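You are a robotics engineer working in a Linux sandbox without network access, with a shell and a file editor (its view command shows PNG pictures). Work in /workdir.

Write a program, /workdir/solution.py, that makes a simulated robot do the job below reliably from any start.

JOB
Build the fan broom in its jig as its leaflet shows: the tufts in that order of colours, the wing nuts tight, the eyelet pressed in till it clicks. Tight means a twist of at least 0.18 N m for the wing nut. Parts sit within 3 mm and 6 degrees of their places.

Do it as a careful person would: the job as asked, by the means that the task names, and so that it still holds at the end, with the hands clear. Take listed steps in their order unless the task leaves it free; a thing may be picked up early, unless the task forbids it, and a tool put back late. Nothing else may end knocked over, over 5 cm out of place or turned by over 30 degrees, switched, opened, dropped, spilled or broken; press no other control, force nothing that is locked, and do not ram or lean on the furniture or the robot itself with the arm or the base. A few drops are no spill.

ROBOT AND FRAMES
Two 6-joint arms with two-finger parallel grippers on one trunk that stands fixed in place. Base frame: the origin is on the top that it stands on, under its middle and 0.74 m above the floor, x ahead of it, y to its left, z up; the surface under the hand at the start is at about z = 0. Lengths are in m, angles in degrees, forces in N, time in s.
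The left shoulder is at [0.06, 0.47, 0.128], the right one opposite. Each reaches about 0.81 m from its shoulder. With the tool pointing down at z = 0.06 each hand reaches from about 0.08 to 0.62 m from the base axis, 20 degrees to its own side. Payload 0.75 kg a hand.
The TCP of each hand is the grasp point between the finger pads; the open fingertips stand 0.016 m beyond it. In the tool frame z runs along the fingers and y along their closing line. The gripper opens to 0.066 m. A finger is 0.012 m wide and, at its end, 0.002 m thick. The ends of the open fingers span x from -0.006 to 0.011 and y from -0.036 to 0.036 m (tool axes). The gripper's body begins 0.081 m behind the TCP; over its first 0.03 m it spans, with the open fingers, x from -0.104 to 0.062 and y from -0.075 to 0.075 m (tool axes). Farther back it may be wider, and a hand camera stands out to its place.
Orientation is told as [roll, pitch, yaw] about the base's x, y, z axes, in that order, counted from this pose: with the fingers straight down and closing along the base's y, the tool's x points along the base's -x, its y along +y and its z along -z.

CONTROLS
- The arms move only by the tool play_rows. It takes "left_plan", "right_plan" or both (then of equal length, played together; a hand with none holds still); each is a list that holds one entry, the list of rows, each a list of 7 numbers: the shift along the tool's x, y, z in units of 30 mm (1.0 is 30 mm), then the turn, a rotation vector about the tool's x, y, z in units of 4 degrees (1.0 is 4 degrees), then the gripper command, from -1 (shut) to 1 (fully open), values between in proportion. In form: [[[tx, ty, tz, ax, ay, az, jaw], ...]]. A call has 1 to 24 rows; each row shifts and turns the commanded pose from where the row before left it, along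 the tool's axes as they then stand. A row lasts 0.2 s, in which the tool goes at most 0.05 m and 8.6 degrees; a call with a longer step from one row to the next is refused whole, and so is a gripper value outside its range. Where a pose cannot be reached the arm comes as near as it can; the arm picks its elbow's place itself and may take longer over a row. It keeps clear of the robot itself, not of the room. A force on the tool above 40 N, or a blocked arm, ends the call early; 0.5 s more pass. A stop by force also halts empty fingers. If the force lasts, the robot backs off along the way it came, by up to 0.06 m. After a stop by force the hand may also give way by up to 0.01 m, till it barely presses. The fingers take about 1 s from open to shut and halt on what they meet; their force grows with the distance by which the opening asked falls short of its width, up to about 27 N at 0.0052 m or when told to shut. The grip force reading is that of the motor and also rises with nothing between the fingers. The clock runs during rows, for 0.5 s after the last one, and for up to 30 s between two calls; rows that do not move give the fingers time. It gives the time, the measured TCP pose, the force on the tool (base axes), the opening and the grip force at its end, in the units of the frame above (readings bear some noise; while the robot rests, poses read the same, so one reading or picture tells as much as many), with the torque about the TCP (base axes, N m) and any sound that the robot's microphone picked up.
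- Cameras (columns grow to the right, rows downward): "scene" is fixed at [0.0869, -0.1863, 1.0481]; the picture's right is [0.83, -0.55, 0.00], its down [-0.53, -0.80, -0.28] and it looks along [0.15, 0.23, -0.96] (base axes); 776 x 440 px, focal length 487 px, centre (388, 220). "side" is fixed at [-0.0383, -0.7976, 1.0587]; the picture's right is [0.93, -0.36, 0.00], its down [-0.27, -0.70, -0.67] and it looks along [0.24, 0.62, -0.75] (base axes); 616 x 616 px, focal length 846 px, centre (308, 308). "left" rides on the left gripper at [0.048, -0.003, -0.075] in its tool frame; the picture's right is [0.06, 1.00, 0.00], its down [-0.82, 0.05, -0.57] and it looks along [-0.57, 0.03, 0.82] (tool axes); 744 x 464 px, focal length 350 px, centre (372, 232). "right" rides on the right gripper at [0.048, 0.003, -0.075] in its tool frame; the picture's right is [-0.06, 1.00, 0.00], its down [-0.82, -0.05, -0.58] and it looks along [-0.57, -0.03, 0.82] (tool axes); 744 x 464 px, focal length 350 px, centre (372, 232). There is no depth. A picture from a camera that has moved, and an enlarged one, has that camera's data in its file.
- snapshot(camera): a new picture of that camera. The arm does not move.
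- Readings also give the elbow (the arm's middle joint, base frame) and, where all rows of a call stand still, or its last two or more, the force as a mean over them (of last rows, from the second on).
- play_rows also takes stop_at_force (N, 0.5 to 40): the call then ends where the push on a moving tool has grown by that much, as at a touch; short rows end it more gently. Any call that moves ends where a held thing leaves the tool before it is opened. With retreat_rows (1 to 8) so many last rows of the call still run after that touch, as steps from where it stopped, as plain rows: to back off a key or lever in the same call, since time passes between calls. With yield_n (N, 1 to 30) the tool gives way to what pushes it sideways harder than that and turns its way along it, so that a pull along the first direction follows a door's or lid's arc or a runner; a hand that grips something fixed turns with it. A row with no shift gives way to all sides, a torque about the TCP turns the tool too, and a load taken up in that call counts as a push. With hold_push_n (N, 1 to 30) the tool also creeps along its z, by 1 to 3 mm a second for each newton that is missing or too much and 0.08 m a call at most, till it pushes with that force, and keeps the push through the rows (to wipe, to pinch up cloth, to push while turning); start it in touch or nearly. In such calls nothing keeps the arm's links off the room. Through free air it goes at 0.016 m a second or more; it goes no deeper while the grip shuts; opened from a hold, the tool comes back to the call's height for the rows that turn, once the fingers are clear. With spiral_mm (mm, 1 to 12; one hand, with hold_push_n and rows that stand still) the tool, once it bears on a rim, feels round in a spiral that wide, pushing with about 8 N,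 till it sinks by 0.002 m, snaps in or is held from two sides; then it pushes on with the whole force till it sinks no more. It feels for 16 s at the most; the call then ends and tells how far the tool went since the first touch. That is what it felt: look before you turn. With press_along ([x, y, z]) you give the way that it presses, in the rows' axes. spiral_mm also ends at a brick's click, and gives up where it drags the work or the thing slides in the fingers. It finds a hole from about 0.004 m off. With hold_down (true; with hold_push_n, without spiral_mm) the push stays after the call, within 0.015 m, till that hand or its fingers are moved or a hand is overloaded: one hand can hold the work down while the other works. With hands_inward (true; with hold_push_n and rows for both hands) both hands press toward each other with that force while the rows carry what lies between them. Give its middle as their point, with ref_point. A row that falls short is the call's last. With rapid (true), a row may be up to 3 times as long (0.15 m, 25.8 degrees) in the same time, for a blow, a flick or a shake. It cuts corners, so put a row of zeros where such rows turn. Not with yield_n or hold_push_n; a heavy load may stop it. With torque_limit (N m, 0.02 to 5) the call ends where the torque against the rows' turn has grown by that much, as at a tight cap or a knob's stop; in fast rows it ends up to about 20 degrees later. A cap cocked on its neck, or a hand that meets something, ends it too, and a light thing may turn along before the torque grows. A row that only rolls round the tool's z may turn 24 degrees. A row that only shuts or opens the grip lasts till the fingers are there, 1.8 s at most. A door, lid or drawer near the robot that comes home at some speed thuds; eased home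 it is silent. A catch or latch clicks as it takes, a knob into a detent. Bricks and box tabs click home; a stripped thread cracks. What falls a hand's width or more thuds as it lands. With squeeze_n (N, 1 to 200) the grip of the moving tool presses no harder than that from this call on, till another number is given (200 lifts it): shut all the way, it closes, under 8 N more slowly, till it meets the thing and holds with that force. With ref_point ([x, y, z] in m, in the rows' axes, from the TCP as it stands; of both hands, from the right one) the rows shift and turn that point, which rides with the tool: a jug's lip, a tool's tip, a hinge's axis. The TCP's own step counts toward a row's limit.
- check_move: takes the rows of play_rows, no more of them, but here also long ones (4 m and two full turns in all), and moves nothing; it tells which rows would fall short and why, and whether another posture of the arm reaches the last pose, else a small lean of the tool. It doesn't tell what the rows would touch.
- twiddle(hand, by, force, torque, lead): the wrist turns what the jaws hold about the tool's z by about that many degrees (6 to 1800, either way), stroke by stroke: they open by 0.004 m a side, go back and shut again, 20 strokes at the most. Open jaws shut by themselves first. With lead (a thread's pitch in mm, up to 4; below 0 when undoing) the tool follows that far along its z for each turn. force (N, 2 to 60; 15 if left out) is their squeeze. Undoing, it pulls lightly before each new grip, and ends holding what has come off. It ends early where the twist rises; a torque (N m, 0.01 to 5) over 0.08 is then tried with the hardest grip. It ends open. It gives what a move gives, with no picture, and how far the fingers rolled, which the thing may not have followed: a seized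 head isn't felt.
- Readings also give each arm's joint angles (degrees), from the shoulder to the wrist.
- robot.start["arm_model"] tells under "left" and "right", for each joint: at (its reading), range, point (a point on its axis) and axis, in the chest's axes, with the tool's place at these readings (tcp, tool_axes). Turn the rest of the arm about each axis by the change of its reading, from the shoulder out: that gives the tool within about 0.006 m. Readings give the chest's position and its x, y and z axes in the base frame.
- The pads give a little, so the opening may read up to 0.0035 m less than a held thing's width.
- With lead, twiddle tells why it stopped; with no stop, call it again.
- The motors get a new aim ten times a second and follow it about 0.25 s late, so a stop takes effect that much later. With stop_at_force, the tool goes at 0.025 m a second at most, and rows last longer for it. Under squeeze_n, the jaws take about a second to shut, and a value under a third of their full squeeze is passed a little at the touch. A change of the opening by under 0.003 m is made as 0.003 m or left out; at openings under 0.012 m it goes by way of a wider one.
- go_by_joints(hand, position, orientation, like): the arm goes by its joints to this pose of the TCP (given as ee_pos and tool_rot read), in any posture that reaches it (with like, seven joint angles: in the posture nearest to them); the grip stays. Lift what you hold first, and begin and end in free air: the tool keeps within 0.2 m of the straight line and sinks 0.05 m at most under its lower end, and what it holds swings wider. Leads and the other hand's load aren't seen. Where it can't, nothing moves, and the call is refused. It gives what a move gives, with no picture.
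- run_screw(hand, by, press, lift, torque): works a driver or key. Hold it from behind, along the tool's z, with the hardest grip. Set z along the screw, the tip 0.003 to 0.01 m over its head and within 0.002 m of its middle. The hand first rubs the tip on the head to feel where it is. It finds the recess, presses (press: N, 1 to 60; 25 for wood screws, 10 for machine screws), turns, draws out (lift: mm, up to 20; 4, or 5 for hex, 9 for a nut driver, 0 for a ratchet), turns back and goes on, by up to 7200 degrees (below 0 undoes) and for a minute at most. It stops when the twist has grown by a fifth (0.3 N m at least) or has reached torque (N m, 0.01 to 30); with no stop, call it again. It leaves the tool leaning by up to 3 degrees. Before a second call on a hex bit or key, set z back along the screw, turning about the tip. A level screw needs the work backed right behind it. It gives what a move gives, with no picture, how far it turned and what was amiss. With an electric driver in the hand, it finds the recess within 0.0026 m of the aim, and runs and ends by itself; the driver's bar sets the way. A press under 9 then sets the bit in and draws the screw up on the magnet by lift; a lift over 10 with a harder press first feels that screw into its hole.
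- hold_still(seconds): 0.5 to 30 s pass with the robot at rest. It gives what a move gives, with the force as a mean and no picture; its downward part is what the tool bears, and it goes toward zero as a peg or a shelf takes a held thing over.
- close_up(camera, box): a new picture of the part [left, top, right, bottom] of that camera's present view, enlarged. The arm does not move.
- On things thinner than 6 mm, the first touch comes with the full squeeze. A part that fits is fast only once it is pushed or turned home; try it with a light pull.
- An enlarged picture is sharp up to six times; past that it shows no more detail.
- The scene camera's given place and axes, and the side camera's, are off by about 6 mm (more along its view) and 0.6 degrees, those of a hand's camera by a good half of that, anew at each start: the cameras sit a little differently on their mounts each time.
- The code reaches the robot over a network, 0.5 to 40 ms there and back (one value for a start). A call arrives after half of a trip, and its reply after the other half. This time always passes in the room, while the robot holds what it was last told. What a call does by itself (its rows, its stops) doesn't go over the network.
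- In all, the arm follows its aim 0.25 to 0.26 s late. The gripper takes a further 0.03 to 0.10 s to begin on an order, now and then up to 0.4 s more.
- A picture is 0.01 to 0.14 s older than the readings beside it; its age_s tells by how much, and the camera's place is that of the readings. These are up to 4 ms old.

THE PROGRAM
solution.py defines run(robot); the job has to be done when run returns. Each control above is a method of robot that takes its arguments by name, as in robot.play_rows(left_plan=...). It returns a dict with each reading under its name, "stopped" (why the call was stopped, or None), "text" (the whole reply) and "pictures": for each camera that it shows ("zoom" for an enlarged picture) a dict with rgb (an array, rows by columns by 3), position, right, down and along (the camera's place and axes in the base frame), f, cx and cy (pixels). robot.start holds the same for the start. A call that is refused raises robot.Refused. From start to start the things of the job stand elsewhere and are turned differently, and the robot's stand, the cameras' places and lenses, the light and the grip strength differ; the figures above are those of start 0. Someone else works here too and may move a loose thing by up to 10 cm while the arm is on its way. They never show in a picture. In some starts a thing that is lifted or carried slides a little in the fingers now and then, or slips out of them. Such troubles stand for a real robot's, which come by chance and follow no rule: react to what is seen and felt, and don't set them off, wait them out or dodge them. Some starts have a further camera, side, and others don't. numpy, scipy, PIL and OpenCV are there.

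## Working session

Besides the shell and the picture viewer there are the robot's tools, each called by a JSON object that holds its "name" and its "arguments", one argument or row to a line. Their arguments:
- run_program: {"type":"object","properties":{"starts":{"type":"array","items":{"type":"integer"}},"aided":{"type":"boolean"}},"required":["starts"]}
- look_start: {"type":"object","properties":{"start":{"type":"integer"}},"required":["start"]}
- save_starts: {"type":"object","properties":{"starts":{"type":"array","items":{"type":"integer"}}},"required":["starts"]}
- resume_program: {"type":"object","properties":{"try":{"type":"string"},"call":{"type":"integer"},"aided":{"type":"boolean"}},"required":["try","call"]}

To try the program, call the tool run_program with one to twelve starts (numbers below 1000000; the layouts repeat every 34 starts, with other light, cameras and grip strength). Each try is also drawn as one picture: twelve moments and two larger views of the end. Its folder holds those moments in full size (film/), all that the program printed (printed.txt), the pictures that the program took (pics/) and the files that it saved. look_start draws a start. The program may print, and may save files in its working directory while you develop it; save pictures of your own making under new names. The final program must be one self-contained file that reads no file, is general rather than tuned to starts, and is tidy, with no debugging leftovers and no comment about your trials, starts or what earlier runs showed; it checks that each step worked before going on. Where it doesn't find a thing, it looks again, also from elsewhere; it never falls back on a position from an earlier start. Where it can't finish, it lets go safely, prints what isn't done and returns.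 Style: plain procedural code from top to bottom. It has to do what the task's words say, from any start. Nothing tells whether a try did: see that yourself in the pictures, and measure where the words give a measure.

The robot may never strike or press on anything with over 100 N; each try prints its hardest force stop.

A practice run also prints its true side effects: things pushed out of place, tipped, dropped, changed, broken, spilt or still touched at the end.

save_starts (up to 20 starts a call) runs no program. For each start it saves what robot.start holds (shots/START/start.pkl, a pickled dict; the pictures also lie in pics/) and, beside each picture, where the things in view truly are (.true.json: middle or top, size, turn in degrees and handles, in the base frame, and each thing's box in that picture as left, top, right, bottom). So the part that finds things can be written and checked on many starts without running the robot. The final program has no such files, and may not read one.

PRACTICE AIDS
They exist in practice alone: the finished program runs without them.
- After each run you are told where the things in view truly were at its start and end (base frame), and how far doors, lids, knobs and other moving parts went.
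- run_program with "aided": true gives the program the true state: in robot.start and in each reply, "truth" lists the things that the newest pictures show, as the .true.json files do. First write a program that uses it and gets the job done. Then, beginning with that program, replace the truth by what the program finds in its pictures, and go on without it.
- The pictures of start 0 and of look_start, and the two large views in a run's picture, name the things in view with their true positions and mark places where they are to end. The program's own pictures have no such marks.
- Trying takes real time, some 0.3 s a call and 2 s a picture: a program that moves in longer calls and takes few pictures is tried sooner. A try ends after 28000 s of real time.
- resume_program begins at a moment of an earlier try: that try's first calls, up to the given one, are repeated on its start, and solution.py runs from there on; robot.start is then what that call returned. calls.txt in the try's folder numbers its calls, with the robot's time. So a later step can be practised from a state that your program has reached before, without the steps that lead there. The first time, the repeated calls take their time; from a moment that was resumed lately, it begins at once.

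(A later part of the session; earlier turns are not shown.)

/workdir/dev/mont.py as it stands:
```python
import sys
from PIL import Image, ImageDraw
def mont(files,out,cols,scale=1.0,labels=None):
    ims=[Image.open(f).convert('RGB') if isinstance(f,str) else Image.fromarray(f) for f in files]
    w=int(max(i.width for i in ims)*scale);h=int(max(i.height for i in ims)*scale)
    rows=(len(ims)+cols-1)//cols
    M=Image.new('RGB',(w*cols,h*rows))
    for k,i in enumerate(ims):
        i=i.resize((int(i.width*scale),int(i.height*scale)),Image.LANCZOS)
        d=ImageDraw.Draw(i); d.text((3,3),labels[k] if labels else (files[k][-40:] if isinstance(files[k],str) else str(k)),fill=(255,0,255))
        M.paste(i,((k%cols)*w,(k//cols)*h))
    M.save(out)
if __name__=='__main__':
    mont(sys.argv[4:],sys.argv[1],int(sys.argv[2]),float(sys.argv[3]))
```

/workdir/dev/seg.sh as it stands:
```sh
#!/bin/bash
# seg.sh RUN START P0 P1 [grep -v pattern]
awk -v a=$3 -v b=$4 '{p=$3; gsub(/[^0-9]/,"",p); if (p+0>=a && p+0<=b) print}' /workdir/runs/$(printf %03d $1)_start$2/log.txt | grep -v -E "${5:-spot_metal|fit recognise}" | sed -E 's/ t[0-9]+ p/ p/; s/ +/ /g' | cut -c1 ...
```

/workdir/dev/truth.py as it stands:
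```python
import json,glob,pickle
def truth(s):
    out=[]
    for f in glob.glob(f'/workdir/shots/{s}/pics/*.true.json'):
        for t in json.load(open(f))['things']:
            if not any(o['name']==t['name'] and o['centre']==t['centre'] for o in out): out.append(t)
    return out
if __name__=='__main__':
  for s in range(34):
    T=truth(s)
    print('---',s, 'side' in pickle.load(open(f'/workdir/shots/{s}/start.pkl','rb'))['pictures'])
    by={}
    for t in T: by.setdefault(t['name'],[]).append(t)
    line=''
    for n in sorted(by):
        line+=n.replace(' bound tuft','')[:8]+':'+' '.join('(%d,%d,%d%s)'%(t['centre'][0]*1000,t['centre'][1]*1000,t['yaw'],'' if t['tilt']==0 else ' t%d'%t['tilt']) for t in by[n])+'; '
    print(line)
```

View /workdir/runs/044_start2/film.png

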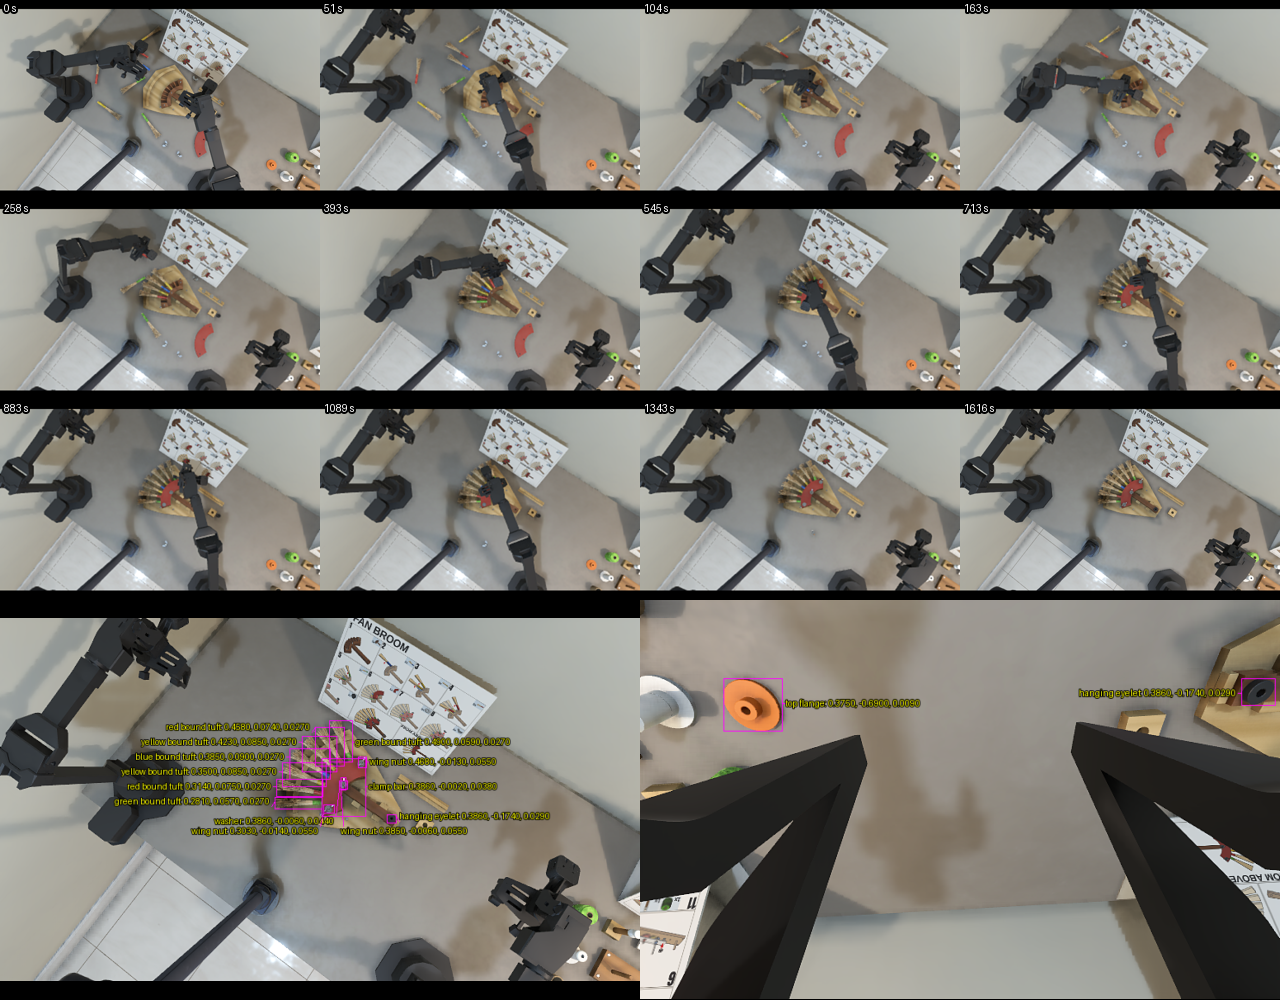

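```bash
cd /workdir; python3 dev/sum.py 44 5; dev/seg.sh 44 5 58 80 'sink' | cut -c1-200 | head -50; cat dev/lib.py | head -80; cat dev/show.py
```

```text
== 5 S BL@26+ YL@35+ YL@44+ RL@53+ RL@62<thud>{left arm did not get there: stopped in row}S{no plan ([354, -4, 7], 85, 0)}{red tuft lies where no hand can take it}S{no plan ([352, 1, 7], 85, 0)}{red tuft lies where no hand can take it}S{no plan ([357, 38, 7], 95, 0)}{red tuft lies where no hand can take it}S{no plan ([357, -12, 7], 80, 0)}{red tuft lies where no hand can take it}{capped} real 406 s
[503 p58] look_at_seat ['0.84', '0.84', '0.84'] [ 0.9 -1.1 0.3] [-0.3 0.7 0.7 0. 0. 0. ]
[509 p58] lower [-0.3 -0.4 -0.1] [0.7 0.2 0.1]
[510 p59] held ['try_seat'] [ 0.6 -0.4 0.7] 0.90/1 [('err', [0, -6, -1], 'tilt 1/2')]
[515 p59] lower [-1.1 -0.4 -1. ] [1.1 0.1 0.1]
[516 p60] held ['try_seat'] [ 0.2 -0.4 -0.1] 0.90/1 [('err', [-1, -6, 0], 'tilt 1/2')]
[519 p60] lower [ 0.6 0.3 -0.1] [-0.1 -0. 0.1]
[520 p60] try_seat True (-0.2, 0)
[524 p61] look_at_seat ['0.82', '0.82', '0.82'] [ 0.1 0.6 -0.2] [-0.3 0.6 0.7 0. 0. 0. ]
[525 p62] fit fit_coloured tuft 0.80 55 [ 2. 2. 0.1 0. -0. 2.2]
[525 p62] check_seat True [ 0.2 -1.7 0. 0.1 -0.2 -0.2] [([315, 73, 27], -67.0, 0, [0.02, 0.034])]
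[525 p62] plan ===== red tuft ([192, 56, 7], 165, 0) left seat w13/24 lean 7,7 cost 3
[527 p63] fit fit_coloured tuft 0.95 38 [ 1. 1.4 0.3 -0. 0. 2. ]
[527 p63] find_again ([192, 54, 7], 167, 0)
[530 p64] fit pick tuft 0.93 64 [ 0.3 0.4 0.1 0. 0. -0.1]
[539 p65] held ['pick'] [ 0.4 0.2 -0.3] 0.92/1 [('err', [-2, -3, -1], 'tilt 0/5')]
[539 p65] pick True width 13.0
[540 p65] STOP stopped in row 21 (left hand): the held thing left the tool; the commanded pose is now the measured one ['play_rows', 'play', 'glide']
[540 p65] heard: thud
[541 p65] travel TROUBLE the left arm did not get there: stopped in row 21 (left hand): the held thing left the tool; the commanded pose is now the measured one
[541 p65] try_seat TROUBLE the left arm did not get there: stopped in row 21 (left hand): the held thing left the tool; the commanded pose is now the measured one
[541 p65] insert TROUBLE the left arm did not get there: stopped in row 21 (left hand): the held thing left the tool; the commanded pose is now the measured one
[541 p65] bring TROUBLE the left arm did not get there: stopped in row 21 (left hand): the held thing left the tool; the commanded pose is now the measured one
[544 p66] scan left missing []
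[544 p66] search True [('tuft', ([354, -4, 7], 85, 0))]
[544 p66] plan TROUBLE no plan ([354, -4, 7], 85, 0)
[544 p66] bring TROUBLE the red tuft lies where no hand can take it
[546 p67] scan left missing []
[546 p67] search True [('tuft', ([352, 1, 7], 85, 0))]
[546 p67] plan TROUBLE no plan ([352, 1, 7], 85, 0)
[546 p67] bring TROUBLE the red tuft lies where no hand can take it
[548 p68] scan left missing ['tuft']
[550 p69] scan left missing ['tuft']
[553 p70] scan right missing []
[553 p70] search True [('tuft', ([357, 38, 7], 95, 0))]
[553 p70] plan TROUBLE no plan ([357, 38, 7], 95, 0)
[553 p70] bring TROUBLE the red tuft lies where no hand can take it
[556 p71] scan left missing []
[556 p71] search True [('tuft', ([357, -12, 7], 80, 0))]
[556 p71] plan TROUBLE no plan ([357, -12, 7], 80, 0)
[556 p71] bring TROUBLE the red tuft lies where no hand can take it
[556 p71] CAP TROUBLE capped
[556 p71] real 406 s, in calls 260 s
import glob,sys,pickle,time,os
sys.path.insert(0,'/workdir/dev')
for _f in sorted(glob.glob('/workdir/src/[a-y]_*.py')): exec(compile(open(_f).read(),_f,'exec'))
from mont import mont
from truth import truth
np.set_printoptions(precision=2,suppress=True,linewidth=200)
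def start(s): return pickle.load(open(f'/workdir/shots/{s}/start.pkl','rb'))
def u8(a): return np.clip(a,0,255).astype(np.uint8)
def overlay(pic,model,pose,s=2,im=None,col=(0,255,0),edges=None):
    if im is None: im=cv2.resize(u8(pic['rgb']),None,fx=s,fy=s,interpolation=cv2.INTER_CUBIC)
    P=model['points'][(edges or outline)(model,pic,pose)[0]]
    for u,v in project(pic,P,pose)[0]: cv2.circle(im,(int(u*s*16)-8,int(v*s*16)-8),16,col,-1,cv2.LINE_AA,4)
    return im
def true_jig(s):
    T=truth(s); w=[t for t in T if t['name']=='broom stock']
    c=w[0]['centre'] if w else {14:(.335,-.075),19:(.335,-.025)}[s]
    return flat(c[0]*1000,c[1]*1000-15,0)
def rundir(n): return glob.glob(f'/workdir/runs/{n:03d}_*')[0] if isinstance(n,int) else '/workdir/runs/%03d_start%d'%n
def loadlog(n):
    L=pickle.load(open(rundir(n)+'/log.pkl','rb'))
    for l in L: l['raw']['rgb']=cv2.imdecode(l['raw']['rgb'],1)
    return L
def loadstate(n):
    a,r,c,p=pickle.load(open(rundir(n)+'/state.pkl','rb')); ARM.update(a); ROOM.update(r); CAMERA.update(c); PARTS[:]=p
    for q in PARTS: q.update({k:v for k,v in make_part(q['kind'],q['colour']).items() if k in('solids','model','pieces')})
    ROOM['model']=make_model(jig_solids(),3)
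def repic(l):
    if l['arm']: ARM[l['camera']].update(l['arm'])
    CAMERA.setdefault(l['camera'],dict(pose=l['pose']))['gains']=l['gains']
    pic=prepare(l['camera'],l['raw']); pic['pose']=l['pose']
    return pic
COLS=dict(red=RED,yellow=YELLOW,green=GREEN,blue=BLUE)
def tpose(t):
    n=t['name'].split()[-1]; x,y,z=np.array(t['centre'])*1000; a=t['yaw']
    if n=='nut': return flat(x,y,a,7)@turn('x',90)@shift(z=-10) if t['tilt']>45 else flat(x,y,a,z-10)
    if n=='washer': return flat(x,y,0,12)
    if n=='eyelet': return flat(x,y,0,0)
    if n=='bar': return flat(x,y,a+90)@shift(0,-86)
    return flat(x,y,a+90,7)@shift(0,-83.5)
def true_parts(s):
    out=[]
    for t in truth(s%34):
        n=t['name'].split()[-1]
        if n in('nut','washer','eyelet','bar','tuft'):
            p=dict(_PT.setdefault((n,t['name']),None) or make_part({'bar':'clamp'}.get(n,n),COLS.get(t['name'].split()[0]))); _PT[n,t['name']]=dict(p); p['pose']=tpose(t); out.append(p)
    return out
_PT={}
def say(*a): print(*a)
def scatter(series,w=300,h=240,title='',lim=None):
    im=np.full((h,w,3),255,np.uint8); X=np.concatenate([s[0] for s in series]); Y=np.concatenate([s[1] for s in series])
    x0,x1,y0,y1=lim or (X.min(),X.max()+1e-9,Y.min(),Y.max()+1e-9)
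    f=lambda x,y:(int(8+(x-x0)/(x1-x0)*(w-16)),int(h-8-(y-y0)/(y1-y0)*(h-16)))
    cv2.line(im,f(x0,0),f(x1,0),(200,200,200)); cv2.line(im,f(0,y0),f(0,y1),(200,200,200))
    for (xs,ys),c in zip(series,[(220,0,0),(0,150,0),(0,0,220),(0,0,0),(200,120,0),(150,0,150)]*5):
        for x,y in zip(xs,ys): cv2.circle(im,f(x,y),2,c,-1)
    cv2.putText(im,title+' x%.2f..%.2f y%.2f..%.2f'%(x0,x1,y0,y1),(2,10),0,.35,(0,0,0)); cv2.rectangle(im,(0,0),(w-1,h-1),(0,0,0))
    return im
_MOM={}
def at_moment(run,l):
    if run not in _MOM: _MOM[run]=list(pickle.load(open(rundir(run)+'/moments.pkl','rb')).values())
    a,r,p,n,idx,cams=min(_MOM[run],key=lambda m:abs(m[3]-l['call']+.6))
    ROOM.update(r); PARTS[:]=[dict(q) for q in p]; ARM.update({h:dict(v) for h,v in a.items()})
    for h in HANDS: ARM[h]['part']=PARTS[idx[h][0]] if idx[h] else None
is_allowed=lambda *a: True
ROOM.setdefault('misses',[])
# usage: show.py RUN START idx idx ...  -> viz/show.png : logged pictures with best fit overlays
from lib import *
run=(int(sys.argv[1]),int(sys.argv[2])); loadstate(run); L=loadlog(run); ims=[]
mods={(p['kind'],p['colour']):make_part(p['kind'],p['colour'])['model'] for p in PARTS}
cols=int(os.environ.get('COLS',3)); S=float(os.environ.get('S',.7)); RAW=os.environ.get('RAW')
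for i in map(int,sys.argv[3:]):
    l=L[i]; at_moment(run,l); pic=repic(l); im=u8(pic['rgb']).copy()
    if l['fits'] and not RAW:
        f=max(l['fits'],key=lambda f:f['share'])
        m=mods.get(f['name']) or dict(ROOM['model'])
        im=overlay(pic,m,l['fits'][0]['guess'],1,im,(255,0,255)); im=overlay(pic,m,f['pose'],1,im)
    im=cv2.resize(im,None,fx=S,fy=S,interpolation=cv2.INTER_AREA if S<1 else cv2.INTER_CUBIC)
    cv2.putText(im,'%d %s %s'%(i,[s for s in l['stack'] if s not in('take','take_close','close_look')][:1],['%.2f'%f['share'] for f in l['fits']][:3]),(3,14),0,.5,(255,255,0),1); ims.append(im)
h=max(i.shape[0] for i in ims); w=max(i.shape[1] for i in ims)
out=np.zeros((h*((len(ims)+cols-1)//cols),w*min(cols,len(ims)),3),np.uint8)
for k,im in enumerate(ims): out[k//cols*h:k//cols*h+im.shape[0],k%cols*w:k%cols*w+im.shape[1]]=im
cv2.imwrite('/workdir/viz/show.png',out[...,::-1])
```

```bash
cd /workdir/dev; RAW=1 S=.8 COLS=2 python3 show.py 44 5 65 66 69 70
```

```text
(no output)
```

View /workdir/viz/show.png

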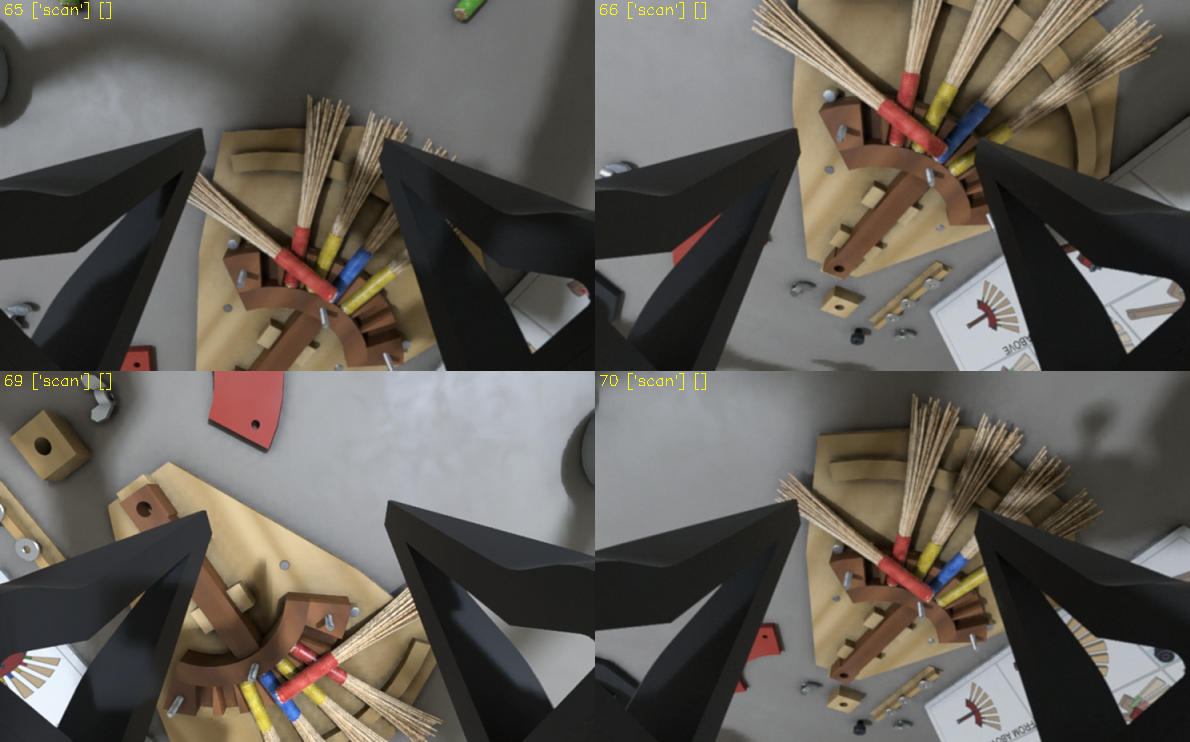

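```bash
cd /workdir; wc -l src/*.py dev/hook.py exp/t1.py; cat src/h_handle.py
```

```text
    83 src/a_base.py
   116 src/b_models.py
   204 src/c_vision.py
   336 src/d_arm.py
   207 src/e_calib.py
   291 src/f_search.py
   183 src/g_plan.py
   387 src/h_handle.py
   187 src/i_finish.py
   140 dev/hook.py
    28 exp/t1.py
  2162 total
# ---------------------------------------------------------------- picking up and putting down

# How high over its seat a part begins to go in, and how high it is let go.
SEATING = {'tuft': (13., .5), 'clamp': (21.3, 1.5), 'washer': (12.3, 5.5), 'nut': (4., -1.), 'eyelet': (10.5, 0.)}
# How far the plate and the clamp can move against the stock.
PLAY = np.array([1.5, 2, 1, 1.2, 1, .6])
# Where to aim, try by try, outward and sideways from the shoulder. A soft arm that presses down slides outward.
AIMS = ((-.2, 0), (-1.1, 0), (.8, 0), (-.2, 1), (-.2, -1), (-2, 0), (-1.1, 1.3), (-1.1, -1.3))


def name(part):
    return {BLUE: 'blue ', YELLOW: 'yellow ', RED: 'red ', GREEN: 'green ', None: ''}[part['colour']] + part['kind']


def offset(part, pose, other):
    """How far the part's middle lies off between two of its poses, and how far it is turned."""
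    return norm(middle_of(part, pose) - middle_of(part, other)), norm(untwist(inv(pose) @ other)[3:])


def close_look(hand, part, pose, margin):
    return take_close(hand, apply(pose, part['model']['points']), margin)


def forget(part, reason):
    """Note that the part is not where it was thought to be."""
    part.update(last=middle_of(part), pose=None, done=False)
    raise Trouble(f'the {name(part)} {reason}')


def find_again(hand, part):
    """Look for the part about where it should lie."""
    pic, middle = close_look(hand, part, part['pose'], 22), middle_of(part)
    if part['kind'] in METAL:
        score, _, pose = recognise(pic, middle, 16, [part])
        pose = pose if score > .9 else None
    else:
        pose = fit_coloured(pic, part, part['pose'])
    if pose is None:
        ROOM['mistakes'].append((part['kind'], middle))
        forget(part, 'was not where it had been seen')
    part['pose'] = min(alike(part, levelled(part, pose)), key=lambda same: offset(part, same, part['pose'])[1])


def pick(hand, part, hold):
    """Take hold of the part and lift it; tells whether it lay as planned."""
    arm, planned = ARM[hand], part['pose']
    take_turn(hand)
    arm['jaw'] = FULL_OPEN
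    travel(hand, planned @ hold['pose'] @ shift(z=-45))
    find_again(hand, part)
    moved = max(offset(part, planned, part['pose']))
    before, now = (effort(hand, pose @ hold['pose'], hold['opening'], obstacles(part)) for pose in (planned, part['pose']))
    if moved > 14 or (moved > 3 and now > before + 3):
        return False
    arm['jaw'] = min(FULL_OPEN, hold['opening'] + 14)
    go(hand, part['pose'] @ hold['pose'] @ shift(z=-20), 20, 1.5)
    pose, share = fit_part(close_look(hand, part, part['pose'], 8), part, part['pose'], 2)
    if share < .4:
        forget(part, 'was gone when the hand came down')
    if not close_on(hand, pose @ hold['pose'], hold):
        back_off(hand, hold['opening'])
        raise Trouble(f'the fingers missed the {name(part)}')
    held = inv(tool(hand)) @ pose
    arm.update(part=part, hold=hold)
    note_held(hand, shift(y=-apply(held @ hold['pose'], hold['pinch'])[1]) @ held)
    slide(hand, shift(z=20) @ tool(hand), 7)
    check_hold(hand)
    return True


def close_on(hand, goal, hold):
    """Bring the fingers round a part and shut them; tells whether they hold it."""
    jaws(hand, hold['opening'])
    poised = shift(z=2.5 * hold['touches']) @ goal
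    slide(hand, poised @ shift(z=-3), 5)
    settle(hand, poised, .8, 3)
    if hold['touches']:
        touch_down(hand, goal)
    relax(hand)
    if apply(tool(hand), TIP)[2] > apply(goal, TIP)[2] + 4.5:
        return False
    jaws(hand, 0)
    return hold['width'] - 5 < ARM[hand]['width'] < hold['width'] + 3


def note_held(hand, held):
    corners = apply(held, np.vstack(ARM[hand]['part']['pieces'])[::2])
    ARM[hand].update(held=held, load=np.c_[corners, np.zeros(len(corners))])


def is_holding(hand):
    return ARM[hand]['part'] is not None and ARM[hand]['width'] > ARM[hand]['hold']['width'] - 6


def look_in_hand(hand):
    """See how the part sits in the fingers, for it may have slid; tells whether it was made out."""
    arm, part = ARM[hand], ARM[hand]['part']
    if not is_holding(hand):
        raise Trouble(f'the {name(part)} slipped out of the fingers')
    pic = close_look(hand, part, tool(hand) @ arm['held'], 10)
    pose = track(pic, part, pic['tool'] @ arm['held'], pic['tool'] @ shift(*arm['hold']['pinch']))
    if pose is not None:
        note_held(hand, inv(pic['tool']) @ pose)
    return pose is not None


def check_hold(hand):
    """Make sure that the part sits in the fingers about as it should."""
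    arm = ARM[hand]
    if not look_in_hand(hand) or lean(arm['hold']['pose'] @ arm['held']) > 22:
        raise Trouble(f'the {name(arm["part"])} sits askew in the fingers')


def track(pic, part, known, pinch):
    """The pose of a held part, which can only have slid and turned about the pinch, or None."""
    reaches = np.array((3, 1.5, .7, 0) if part['kind'] in METAL else (9, 6, 3, 0)) * pic['f'] / 100
    expected, best = max(len(outline(part['model'], pic, known)[0]), 25), (.33, None)
    rolls = (0, -13, 13) if part['kind'] == 'nut' else (0,)
    for x, z, angle, rolled in itertools.product((0, -5, 5), (0, 4), (0, -15, 15, -35, 35, -55, 55), rolls):
        guess = pinch @ shift(x, 0, z) @ turn('y', angle) @ inv(pinch) @ known @ turn('z', rolled)
        pose, share, count = fit_model(part['model'], pic, guess, (3, .5, 1.5, 1.5, 6, 2), reaches, pinch)[:3]
        best = max(best, (min(share, count / expected) - .12 * bool(x or z or angle), pose), key=lambda fit: fit[0])
        if best[0] > .62:
            break
    return best[1]


def back_off(hand, opening):
    """Let go and draw the hand back."""
    jaws(hand, opening)
    ARM[hand].update(load=np.zeros((0, 4)), part=None)
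    pose = tool(hand)
    path = straight(hand, pose, pose @ shift(z=-45), 10) or raised(hand, pose)
    if path:
        glide(hand, path)
    jaws(hand, FULL_OPEN)


def put_down(hand, release):
    """Set the held part down on the table in this pose."""
    arm, part = ARM[hand], ARM[hand]['part']
    travel(hand, shift(z=15) @ release @ inv(arm['held']))
    check_hold(hand)
    goal = shift(z=-.5) @ release @ inv(arm['held'])
    slide(hand, shift(z=4) @ goal, 4)
    slide(hand, goal, 2)
    part['pose'] = tool(hand) @ arm['held']
    back_off(hand, arm['hold']['opening'])
    find_again(hand, part)


def put_aside(hand):
    """Put what the hand holds back where it lay on the table, or else at the handiest free place."""
    arm, part = ARM[hand], ARM[hand]['part']
    solids = obstacles(part)
    rests = [(0, part['pose'])] if floors(middle_of(part), 7)[0] == 0 else []
    rests += [(8, rest) for rest in resting_places(part, [hand], tool(hand)[:3, 3], solids + seated_hulls(PARTS))]
    poses = [(detour + cost + rise, shift(z=rise) @ release) for rise in (0, 3, 6, 12) for detour, rest in rests
             for cost, release in releases(part, rest)]
    for held in (arm['held'], inv(arm['hold']['pose'])):
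        release = easiest([(0, hand, dict(arm['hold'], pose=inv(held)))], poses, solids)[3]
        if release is not None:
            travel(hand, shift(z=15) @ release @ inv(held))
            slide(hand, release @ inv(held), 3)
            break
    part['pose'] = tool(hand) @ arm['held']
    back_off(hand, arm['hold']['opening'])


def recover():
    """After a trouble, put down what a hand still holds, or note where it fell."""
    for hand in HANDS:
        arm, part = ARM[hand], ARM[hand]['part']
        if part is not None:
            jaws(hand, 0)
            if is_holding(hand):
                put_aside(hand)
            else:
                part.update(last=middle_of(part, tool(hand) @ arm['held']), pose=None)
                arm.update(load=np.zeros((0, 4)), part=None)


# ---------------------------------------------------------------- fitting the parts into the jig

def look_at_seat(hand, seat, guess):
    """The stock's pose as the hand's camera has it, about this seat; the stock has some play in its jig."""
    pic, part = take(hand), ARM[hand]['part']
    for piece in part['pieces'] if part else ():
        hide(pic, pic['tool'] @ ARM[hand]['held'], piece, 5)
    doubt, middle = np.r_[3, 3, 2, .5, .5, .5, PLAY / 2], shift(*seat[:3, 3])
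    fits = (fit_model(ROOM['model'], pic, guess, doubt, reaches, guess @ middle, play=ROOM['play'])
            for reaches in ((4, 3, 3), (8, 4, 3), (14, 8, 4, 3)))
    pose, share, _, _, found = max(fits, key=lambda fit: fit[1] - .02 * norm((fit[0] @ middle - guess @ middle)[:3, 3]))
    if share < .4:
        return guess
    ROOM['play'] = np.clip(found, -PLAY, PLAY)
    return pose


def find_mark(hand, jig):
    """How far the stud or the hole that the held part is meant for lies off its place."""
    part = ARM[hand]['part']
    if part['kind'] == 'eyelet':
        top, model = HANDLE_TOP, make_model([(prism(circle(6.5, corners=32), HANDLE_TOP - .02, HANDLE_TOP), HOLE)], .5, BROWN)
    else:
        top, model = STUD_TOP, make_model([(stud_solid(STUD_TOP - 8, corners=24), STEEL)], .5, DULL)
    place = jig @ shift(*(STUDS[1] if part['kind'] == 'clamp' else part['seat'][:2, 3]))
    pic = take_close(hand, apply(place, model['points']), 8)
    score, pose = next(match_outline(pic, model, [place], apply(place, (0, 0, top)), 3.5, 12, .15), (0, None))
    return shift(*(inv(place) @ pose)[:2, 3]) if score > .45 else np.eye(4)


def look_past(hand, seat):
    """Hold the part beside and over its seat, so that the camera sees that; gives the stock's pose and the seat in it."""
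    arm, part = ARM[hand], ARM[hand]['part']
    above = ROOM['jig'] @ shift(0, 30 * (part['kind'] == 'clamp'), SEATING[part['kind']][0]) @ seat @ inv(arm['held'])
    back = -np.r_[above[:2, 0], 0] * (part['kind'] != 'tuft')
    poses = [shift(*(back * way + (0, 0, height))) @ above for way, height in ((24, 17), (14, 24), (0, 36), (0, 17))]
    pivot = flat(*poses[2][:2, 3], bearing(hand, above[:3, 3]), poses[2][2, 3])
    poses += [pivot @ turn('y', -leaning) @ inv(pivot) @ poses[2] for leaning in range(2, 15, 2)]
    travel(hand, within_reach(hand, poses))
    check_hold(hand)
    jig = look_at_seat(hand, seat, ROOM['jig'])
    return jig, seat if part['kind'] == 'tuft' else find_mark(hand, jig) @ seat


def held_off(hand, pose, q=None):
    """How far the held part's foot is from where it would be in this pose, and how far it is turned from it."""
    arm = ARM[hand]
    now, foot = forward(hand, (arm['q'] if q is None else q) + arm['offsets']) @ arm['held'], (0, MIDDLE[arm['part']['kind']][1], 0)
    return np.r_[apply(now, foot) - apply(pose, foot), wrap(heading(now) - heading(pose))]


def sink(hand, goal, drop):
    """Let the held part down by so much, towards a pose.

    Friction spoils every turning back, so shoulder and elbow only go on as they went; waist and wrist make up for the miss.
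    """
    arm, steering = ARM[hand], np.eye(6)[[0, 4, 5]]
    end = inverse(hand, shift(z=-drop) @ tool(hand)) - arm['offsets']
    miss, *others = (held_off(hand, goal, q)[[0, 1, 3]] for q in (end, *(end + steering)))
    step = end - arm['q'] - .7 * np.clip(miss @ inv(others - miss), (-.6, -1.2, -3), (.6, 1.2, 3)) @ steering
    sent = inverse(hand, arm['sent'])
    lead = np.clip((sent - arm['q']) * np.sign(step), FRICTION, 3 * FRICTION) * np.clip(step / FINE, -1, 1)
    sent[[0, 5]] = (arm['q'] + lead)[[0, 5]]
    play(hand, [forward(hand, sent + step)])


def lower(hand, goal):
    """Lower the held part step by step, till it has come to this pose or sticks."""
    lag, left = 0, held_off(hand, goal)[2]
    while left > .8 and lag < 6:
        drop = np.clip(left, 1.5, 2.5)
        sink(hand, goal, drop)
        before, left = left, held_off(hand, goal)[2]
        lag = max(0, lag + drop - (before - left))


def try_seat(hand, seat, aim):
    """One try at getting the held part into its seat; gives the stock's pose and the seat in it, or None.

    A tuft is let down short of its slot's end, or of the clamp if that is on already, and then pushed in.
    """
    arm, part = ARM[hand], ARM[hand]['part']
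    entry, release = SEATING[part['kind']]
    jig, seat = look_past(hand, seat)
    short = seat @ shift(y=41 if seated('clamp') else 4) if part['kind'] == 'tuft' else seat
    aimed = shift(*apply(turn('z', bearing(hand, tool(hand)[:3, 3])), (*aim, 0)))

    def straight_by(height):
        return shift(z=height) @ tool(hand)

    slide(hand, within_reach(hand, (shift(z=entry + height) @ jig @ short @ inv(arm['held']) for height in (21, 16, 11, 7))), 8)
    slide(hand, straight_by(-5), 2.5)
    lower(hand, aimed @ shift(z=entry + 6) @ jig @ short)
    check_hold(hand)
    lower(hand, aimed @ shift(z=entry - 5) @ jig @ short)
    doubtful = not look_in_hand(hand) and part['kind'] == 'washer'
    height = held_off(hand, jig @ short)[2]
    if doubtful or height > entry - 2.3 or lean(tool(hand) @ arm['held']) > 12:
        slide(hand, straight_by(entry + 7 - height), 4)
        return None
    if release < entry - 6:
        lower(hand, straight_by(release - height) @ arm['held'])
    if part['kind'] == 'tuft':
        slide(hand, shift(z=release) @ jig @ seat @ shift(y=-3) @ inv(arm['held']), 2)
    return jig, seat


def insert(hand, planned):
    """Bring the held part to its seat, in about the planned pose, and let go there; tells whether it sits."""
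    arm, part = ARM[hand], ARM[hand]['part']
    seat = shift(z=-SEATING[part['kind']][1]) @ inv(ROOM['jig']) @ planned
    jig, seat = next(filter(None, (try_seat(hand, seat, aim) for aim in AIMS)), (None, None))
    if jig is None:
        raise Trouble(f'the {name(part)} would not go in')
    part['pose'] = ROOM['jig'] @ seat
    back_off(hand, min(arm['hold']['opening'], arm['hold']['width'] + 11))
    return check_seat(hand, part, seat, jig)


def binding_off(pic, part, seat):
    """How far the outer end of a tuft's binding lies off its place, along the slot of this seat."""
    along, angle = np.meshgrid(np.arange(41, 80, .5), np.radians(np.arange(-40, 41, 10)))
    pixels = project(pic, np.stack([6.8 * np.sin(angle), along, 6.8 * np.cos(angle)], -1), seat)[0]
    bound = (likeness(sample(pic['rgb'], np.clip(pixels, -9, 9999)), part['colour'], .2) > .4).mean(0) > .3
    return along[0, np.cumsum(bound - .5).argmax()] - 59.7 if in_view(pic, pixels).mean() > .8 else np.inf


def find_in_seat(pic, part, seat):
    """The pose of a part that is in this seat or close to it, or None."""
    if part['kind'] in METAL:
        guess = next(match_outline(pic, part['model'], [seat], middle_of(part, seat), 5, 28, .4), (0, seat))[1]
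        pose, share = fit_part(pic, part, guess, 1.5, 2)
        return pose if share > .35 else None
    if part['kind'] == 'tuft' and seated('clamp'):
        return seat if abs(binding_off(pic, part, seat)) < 2.8 else None
    return fit_coloured(pic, part, seat, height=.7)


def check_seat(hand, part, seat, jig):
    """See whether the part sits in its seat, in doubt also from other sides, and if so make it a part of the jig."""
    seen = False
    for turned in (None, 60, -60):
        if part['done'] or (turned and not look_from(hand, middle_of(part, jig @ seat), 130, turned)):
            continue
        jig = look_at_seat(hand, seat, jig)
        pose = find_in_seat(close_look(hand, part, jig @ seat, 10 if part['kind'] in METAL else 15), part, jig @ seat)
        if pose is not None:
            off, askew = offset(part, pose, jig @ seat)
            part['done'] = off < 4 and lean(pose) < 7 if part['kind'] in METAL else off < 2.2 and askew < 4
            part['pose'], seen = ROOM['jig'] @ inv(jig) @ pose, True
    if not seen:
        forget(part, 'was not seen in its seat')
    rebuild_jig()
    return part['done']


def check_tufts():
    """See that the tufts still lie in their slots; one that has been moved has to go in again."""
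    doubtful = seated('tuft')
    for hand, turned in itertools.product(sorted(HANDS, key=is_parked), (0, 70, -70)):
        if doubtful and look_from(hand, apply(ROOM['jig'], (0, 130, 30)), 200, turned):
            jig = look_at_seat(hand, JIG_MIDDLE, ROOM['jig'])
            pic = take_close(hand, np.array([apply(jig @ part['seat'], (0, 60, 0)) for part in doubtful]), 30)
            doubtful = [part for part in doubtful if abs(binding_off(pic, part, jig @ part['seat'])) > 3.5]
    for part in doubtful:
        part.update(last=middle_of(part), pose=None, done=False)
    rebuild_jig()


def rebuild_jig():
    """The jig's model with the parts that sit in it."""
    solids = jig_solids()
    for part in (part for part in PARTS if part['done']):
        if part['kind'] == 'clamp':
            solids += [(apply(part['seat'], corners), material) for corners, material in part['solids']]
        else:
            solids += [(apply(inv(ROOM['jig']) @ part['pose'], piece), UNSURE) for piece in part['pieces']]
    ROOM['model'] = make_model(solids, 3)


def bring(part, aside=False):
    """One move of a part, to its seat or to a better place on the table; tells whether that was all that is needed."""
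    if part['pose'] is None and not search([part], part['last']):
        raise Trouble(f'the {name(part)} was not found')
    release = shift(z=SEATING[part['kind']][1]) @ ROOM['jig'] @ part['seat']
    seats = [release @ turn('z', angle) for angle in range(0, 360, 15 if part['kind'] in METAL else 360)]
    move = plan(part, seats, aside)
    if move is None:
        ROOM['mistakes'].append((part['kind'], middle_of(part)))
        forget(part, 'lies where no hand can take it')
    hand, hold, part['pose'], goal, seating = move
    working_at = part['pose']
    try:
        if not pick(hand, part, hold):
            return False
        working_at = goal
        if seating:
            return insert(hand, goal)
        put_down(hand, goal)
        return aside
    except Trouble:
        ROOM['misses'].append((hand, working_at @ hold['pose']))
        raise
```

```bash
cd /workdir; cat src/i_finish.py; cat exp/t1.py
```

```text
# ---------------------------------------------------------------- tightening the nuts and pressing the eyelet home

NUT_START, NUT_HOME = 51., 45.3
FORK, FORK_OPEN = 22., 50.
STROKE_END, WRIST_END = 100., 168.


def wrist_angle(hand):
    return SIGN[hand] * ARM[hand]['q'][5]


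def over(hand, point, leaning):
    """The tool with the middle of its axis at a point, leaning towards its shoulder, the wrist at its middle."""
    return shift(*point) @ pointing(bearing(hand, point), -leaning)


def working_lean(point):
    """The hand that reaches a point most nearly from straight above, and how far it has to lean."""
    for leaning in range(0, 31, 2):
        for hand in sorted(HANDS, key=lambda hand: norm(point[:2] - shoulder(hand)[:2])):
            q = joints_for(hand, over(hand, point, leaning) @ shift(z=-TIP[2] - 30))
            if q is not None and q[2] > 40:
                return hand, leaning
    raise Trouble('no hand reaches a nut from above')


def look_at_nut(hand, part, stud):
    """The nut's pose on its stud as the hand's camera has it, and its height over the jig."""
    jig = look_at_seat(hand, stud, ROOM['jig'])
    pic, place = close_look(hand, part, jig @ stud @ shift(z=NUT_HOME + 3), 12), jig @ stud @ shift(z=NUT_HOME + 3)
    matches = match_outline(pic, part['model'], [place @ turn('z', yaw) for yaw in range(0, 180, 10)], middle_of(part, place), 6, 28, .5)
    guess = max(matches, key=lambda match: match[0], default=(0, place))[1]
    guesses = [guess] + [place @ flat(0, 0, heading(inv(place) @ guess) + yaw, z) for z in (-3, 3) for yaw in range(0, 180, 20)]
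    pose, share = max((fit_part(pic, part, guess, 1.5) for guess in guesses), key=lambda fit: fit[1])
    if share < .4:
        forget(part, 'was not seen on its stud')
    part['pose'] = ROOM['jig'] @ inv(jig) @ pose
    return pose, (inv(jig) @ pose)[2, 3]


def rolled(hand, pose, angle):
    """The pose with the wrist turned to this angle."""
    return pose @ turn('z', angle - SIGN[hand] * joints_for(hand, pose)[5])


def centre_fork(hand, centre, beside=0.):
    """Bring the wrist's axis onto the nut's, or so far beside it, and leave the arm at rest there."""
    settle(hand, rolled(hand, centre, wrist_angle(hand)) @ shift(beside), .9, 4)
    relax(hand)


def feels_tight(hand, centre):
    """Turn slowly, with both fingers on the wings, till the twist is reached twice at the same place."""
    stops = []
    while len(stops) < 5:
        roll(hand, -12)
        centre_fork(hand, centre, -2.5)
        if 'torque' not in (roll(hand, min(72, WRIST_END - wrist_angle(hand)), 3, torque_limit=.27) or ''):
            return False
        stops.append(wrist_angle(hand))
        if len(stops) > 1 and abs(stops[-1] - stops[-2]) < 6:
            return True
    return False


def tighten(part):
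    """Spin a nut down with the fingers as a fork beside its wings, and make it tight; tells whether it is."""
    stud = shift(*part['seat'][:2, 3])
    hand, leaning = working_lean(apply(ROOM['jig'] @ stud, (0, 0, 53)))
    height = 60 + leaning / 10
    take_turn(hand)
    ARM[hand]['jaw'] = FULL_OPEN
    travel(hand, over(hand, apply(ROOM['jig'] @ stud, (0, 0, height)), leaning) @ shift(z=7 - TIP[2] - 30))
    pose, foot = look_at_nut(hand, part, stud)
    centre = over(hand, apply(pose, (0, 0, height - foot)), leaning) @ shift(z=7 - TIP[2])
    along = rolled(hand, centre, wrap(heading(inv(rolled(hand, centre, 0)) @ pose) + 10, 180) - 10)
    ARM[hand]['jaw'] = FORK_OPEN
    slide(hand, along @ shift(z=-30))
    slide(hand, along, 6)
    for _ in range(18):
        centre_fork(hand, centre)
        jaws(hand, FORK)
        stop = 'askew' if ARM[hand]['width'] > FORK + 3 else roll(hand, STROKE_END - wrist_angle(hand), 9, torque_limit=.1)
        if stop:
            break
        roll(hand, -20)
        jaws(hand, FORK_OPEN)
        roll(hand, -180)
    tight = 'torque' in (stop or '') and feels_tight(hand, centre)
    roll(hand, -20)
    back_off(hand, FORK_OPEN)
    return look_at_nut(hand, part, stud)[1] < NUT_HOME + 1.8 and tight


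def press_home(part):
    """Press on the eyelet's head with the fingertips till it clicks; tells whether it did."""
    if 'snap' in ROOM['heard'] or 'click' in ROOM['heard']:
        return True
    hand, leaning = working_lean(apply(part['pose'], (0, 0, 21)))
    arm, touching = ARM[hand], shift(-TIP[0], 0, -TIP[2])
    take_turn(hand)
    arm['jaw'] = FULL_OPEN
    travel(hand, over(hand, apply(part['pose'], (0, 0, 21)), leaning) @ touching @ shift(z=-25))
    pose, share = fit_part(close_look(hand, part, part['pose'], 8), part, part['pose'], 2)
    if share < .35:
        forget(part, 'was not seen in its hole')
    top = over(hand, apply(pose, (0, 0, 21)), leaning) @ touching
    jaws(hand, 14)
    go(hand, top @ shift(z=-2), 8, .6)
    play_rows(hand, [row(hand, np.zeros(6))] * 14, hold_push_n=30)
    resync(hand)
    for depth in (14, 18, 23):
        if 'snap' not in ROOM['heard'] and 'click' not in ROOM['heard']:
            play(hand, [arm['sent'] @ shift(z=depth)], depth / 3)
            resync(hand)
    back_off(hand, 14)
    return 'snap' in ROOM['heard'] or 'click' in ROOM['heard']


# ---------------------------------------------------------------- the job

TUFTS = ((0, BLUE), (-1, YELLOW), (1, YELLOW), (-2, RED), (2, RED), (-3, GREEN), (3, GREEN))


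def list_parts():
    """The parts in the leaflet's order, each with its seat in the jig."""
    parts = [make_part('tuft', colour, turn('z', -slot * SLOT_PITCH) @ shift(0, SLOT_END + .2, 27)) for slot, colour in TUFTS]
    parts.append(make_part('clamp', seat=shift(z=FAN_TOP)))
    parts += [make_part(kind, seat=shift(*stud, z)) for kind, z in (('washer', CLAMP_TOP), ('nut', NUT_START)) for stud in STUDS]
    return parts + [make_part('eyelet', seat=shift(*EYE_HOLE, 19.5))]


def fit_in(part):
    """Seat a part if it does not sit yet, and make it fast if it needs that; tells whether it is finished."""
    if not part['done']:
        ROOM['heard'] = ''
        if not bring(part):
            return False
    part['fast'] = {'nut': tighten, 'eyelet': press_home}.get(part['kind'], bool)(part)
    return part['fast']


def unfinished():
    return [part for part in PARTS if not (part['done'] and part['fast'])]


def keep_trying(step, part, tries):
    """Repeat a step till it has worked; gives None, or why it did not."""
    reason = f'the {name(part)} did not go into place'
    for _ in range(tries):
        try:
            recover()
            if step(part):
                return None
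        except Trouble as trouble:
            reason = str(trouble)
    return reason


def build():
    """Do the steps in order; gives None, or why the next one cannot be done."""
    search(PARTS)
    for part in PARTS:
        if is_in_the_way(part):
            keep_trying(lambda part: bring(part, aside=True), part, 5)
    for _ in range(2 * len(PARTS)):
        reason = keep_trying(fit_in, unfinished()[0], 14)
        if not reason and len(seated('tuft')) == len(TUFTS):
            check_tufts()
        if reason or not unfinished():
            return reason
    return 'the tufts do not stay in their slots'


def run(robot):
    PARTS[:] = list_parts()
    try:
        set_up(robot)
        reason = build()
    except Trouble as trouble:
        reason = str(trouble)
    for step in (recover, lambda: park('left'), lambda: park('right')):
        try:
            step()
        except Trouble as trouble:
            print(f'While clearing the hands: {trouble}.')
    print(f'Not done: {", ".join(map(name, unfinished()))}; {reason}.' if unfinished() else 'The broom is built.')

def push_in(part, off):
    holds = [hold for hold in HOLDS['tuft'] if hold['seats']]
    _, hand, hold, _ = usable(holds, [ROOM['jig'] @ part['seat']], obstacles(part))[0]
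    say('push',hand,hold['pinch'],lean(part['pose']@hold['pose']))
    take_turn(hand); ARM[hand]['jaw']=FULL_OPEN
    travel(hand, part['pose'] @ shift(y=off) @ hold['pose'] @ shift(z=-45))
    seat = look_at_seat(hand, part['seat'], ROOM['jig']) @ part['seat']
    say('closed',close_on(hand, seat @ shift(y=off) @ hold['pose'], hold),ARM[hand]['width'])
    start=tool(hand); way=-seat[:3,1]
    for d in range(2,int(off)+12,2):
        slide(hand, shift(*way*d) @ start, 2)
        say('pushed',d,((tool(hand)-start)[:3,3]@way).round(1),(np.array(ROOM['reply'][hand+'_contact_force'])@way).round(1))
    relax(hand)
    back_off(hand, hold['opening'])
    call('snapshot',camera='scene')

_cf=centre_fork
def centre_fork(hand,centre,beside=0.):
    m=lambda:_rt(hand,apply(tool(hand),(0,0,15))-apply(centre,(0,0,15))); a=m(); n=len(CALLS); _cf(hand,centre,beside); say('centre',a,m(),len(CALLS)-n)
def run(robot):
    PARTS[:]=list_parts(); restore(robot,44)
    call('snapshot',camera='scene')
    part=ARM['right']['part']
    insert('right',ROOM['jig']@part['seat']@shift(z=-1)@turn('z',heading(tool('right')@ARM['right']['held'])))
    tighten(part)
    push_in(PARTS[6],6)
    push_in(PARTS[4],2)
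```

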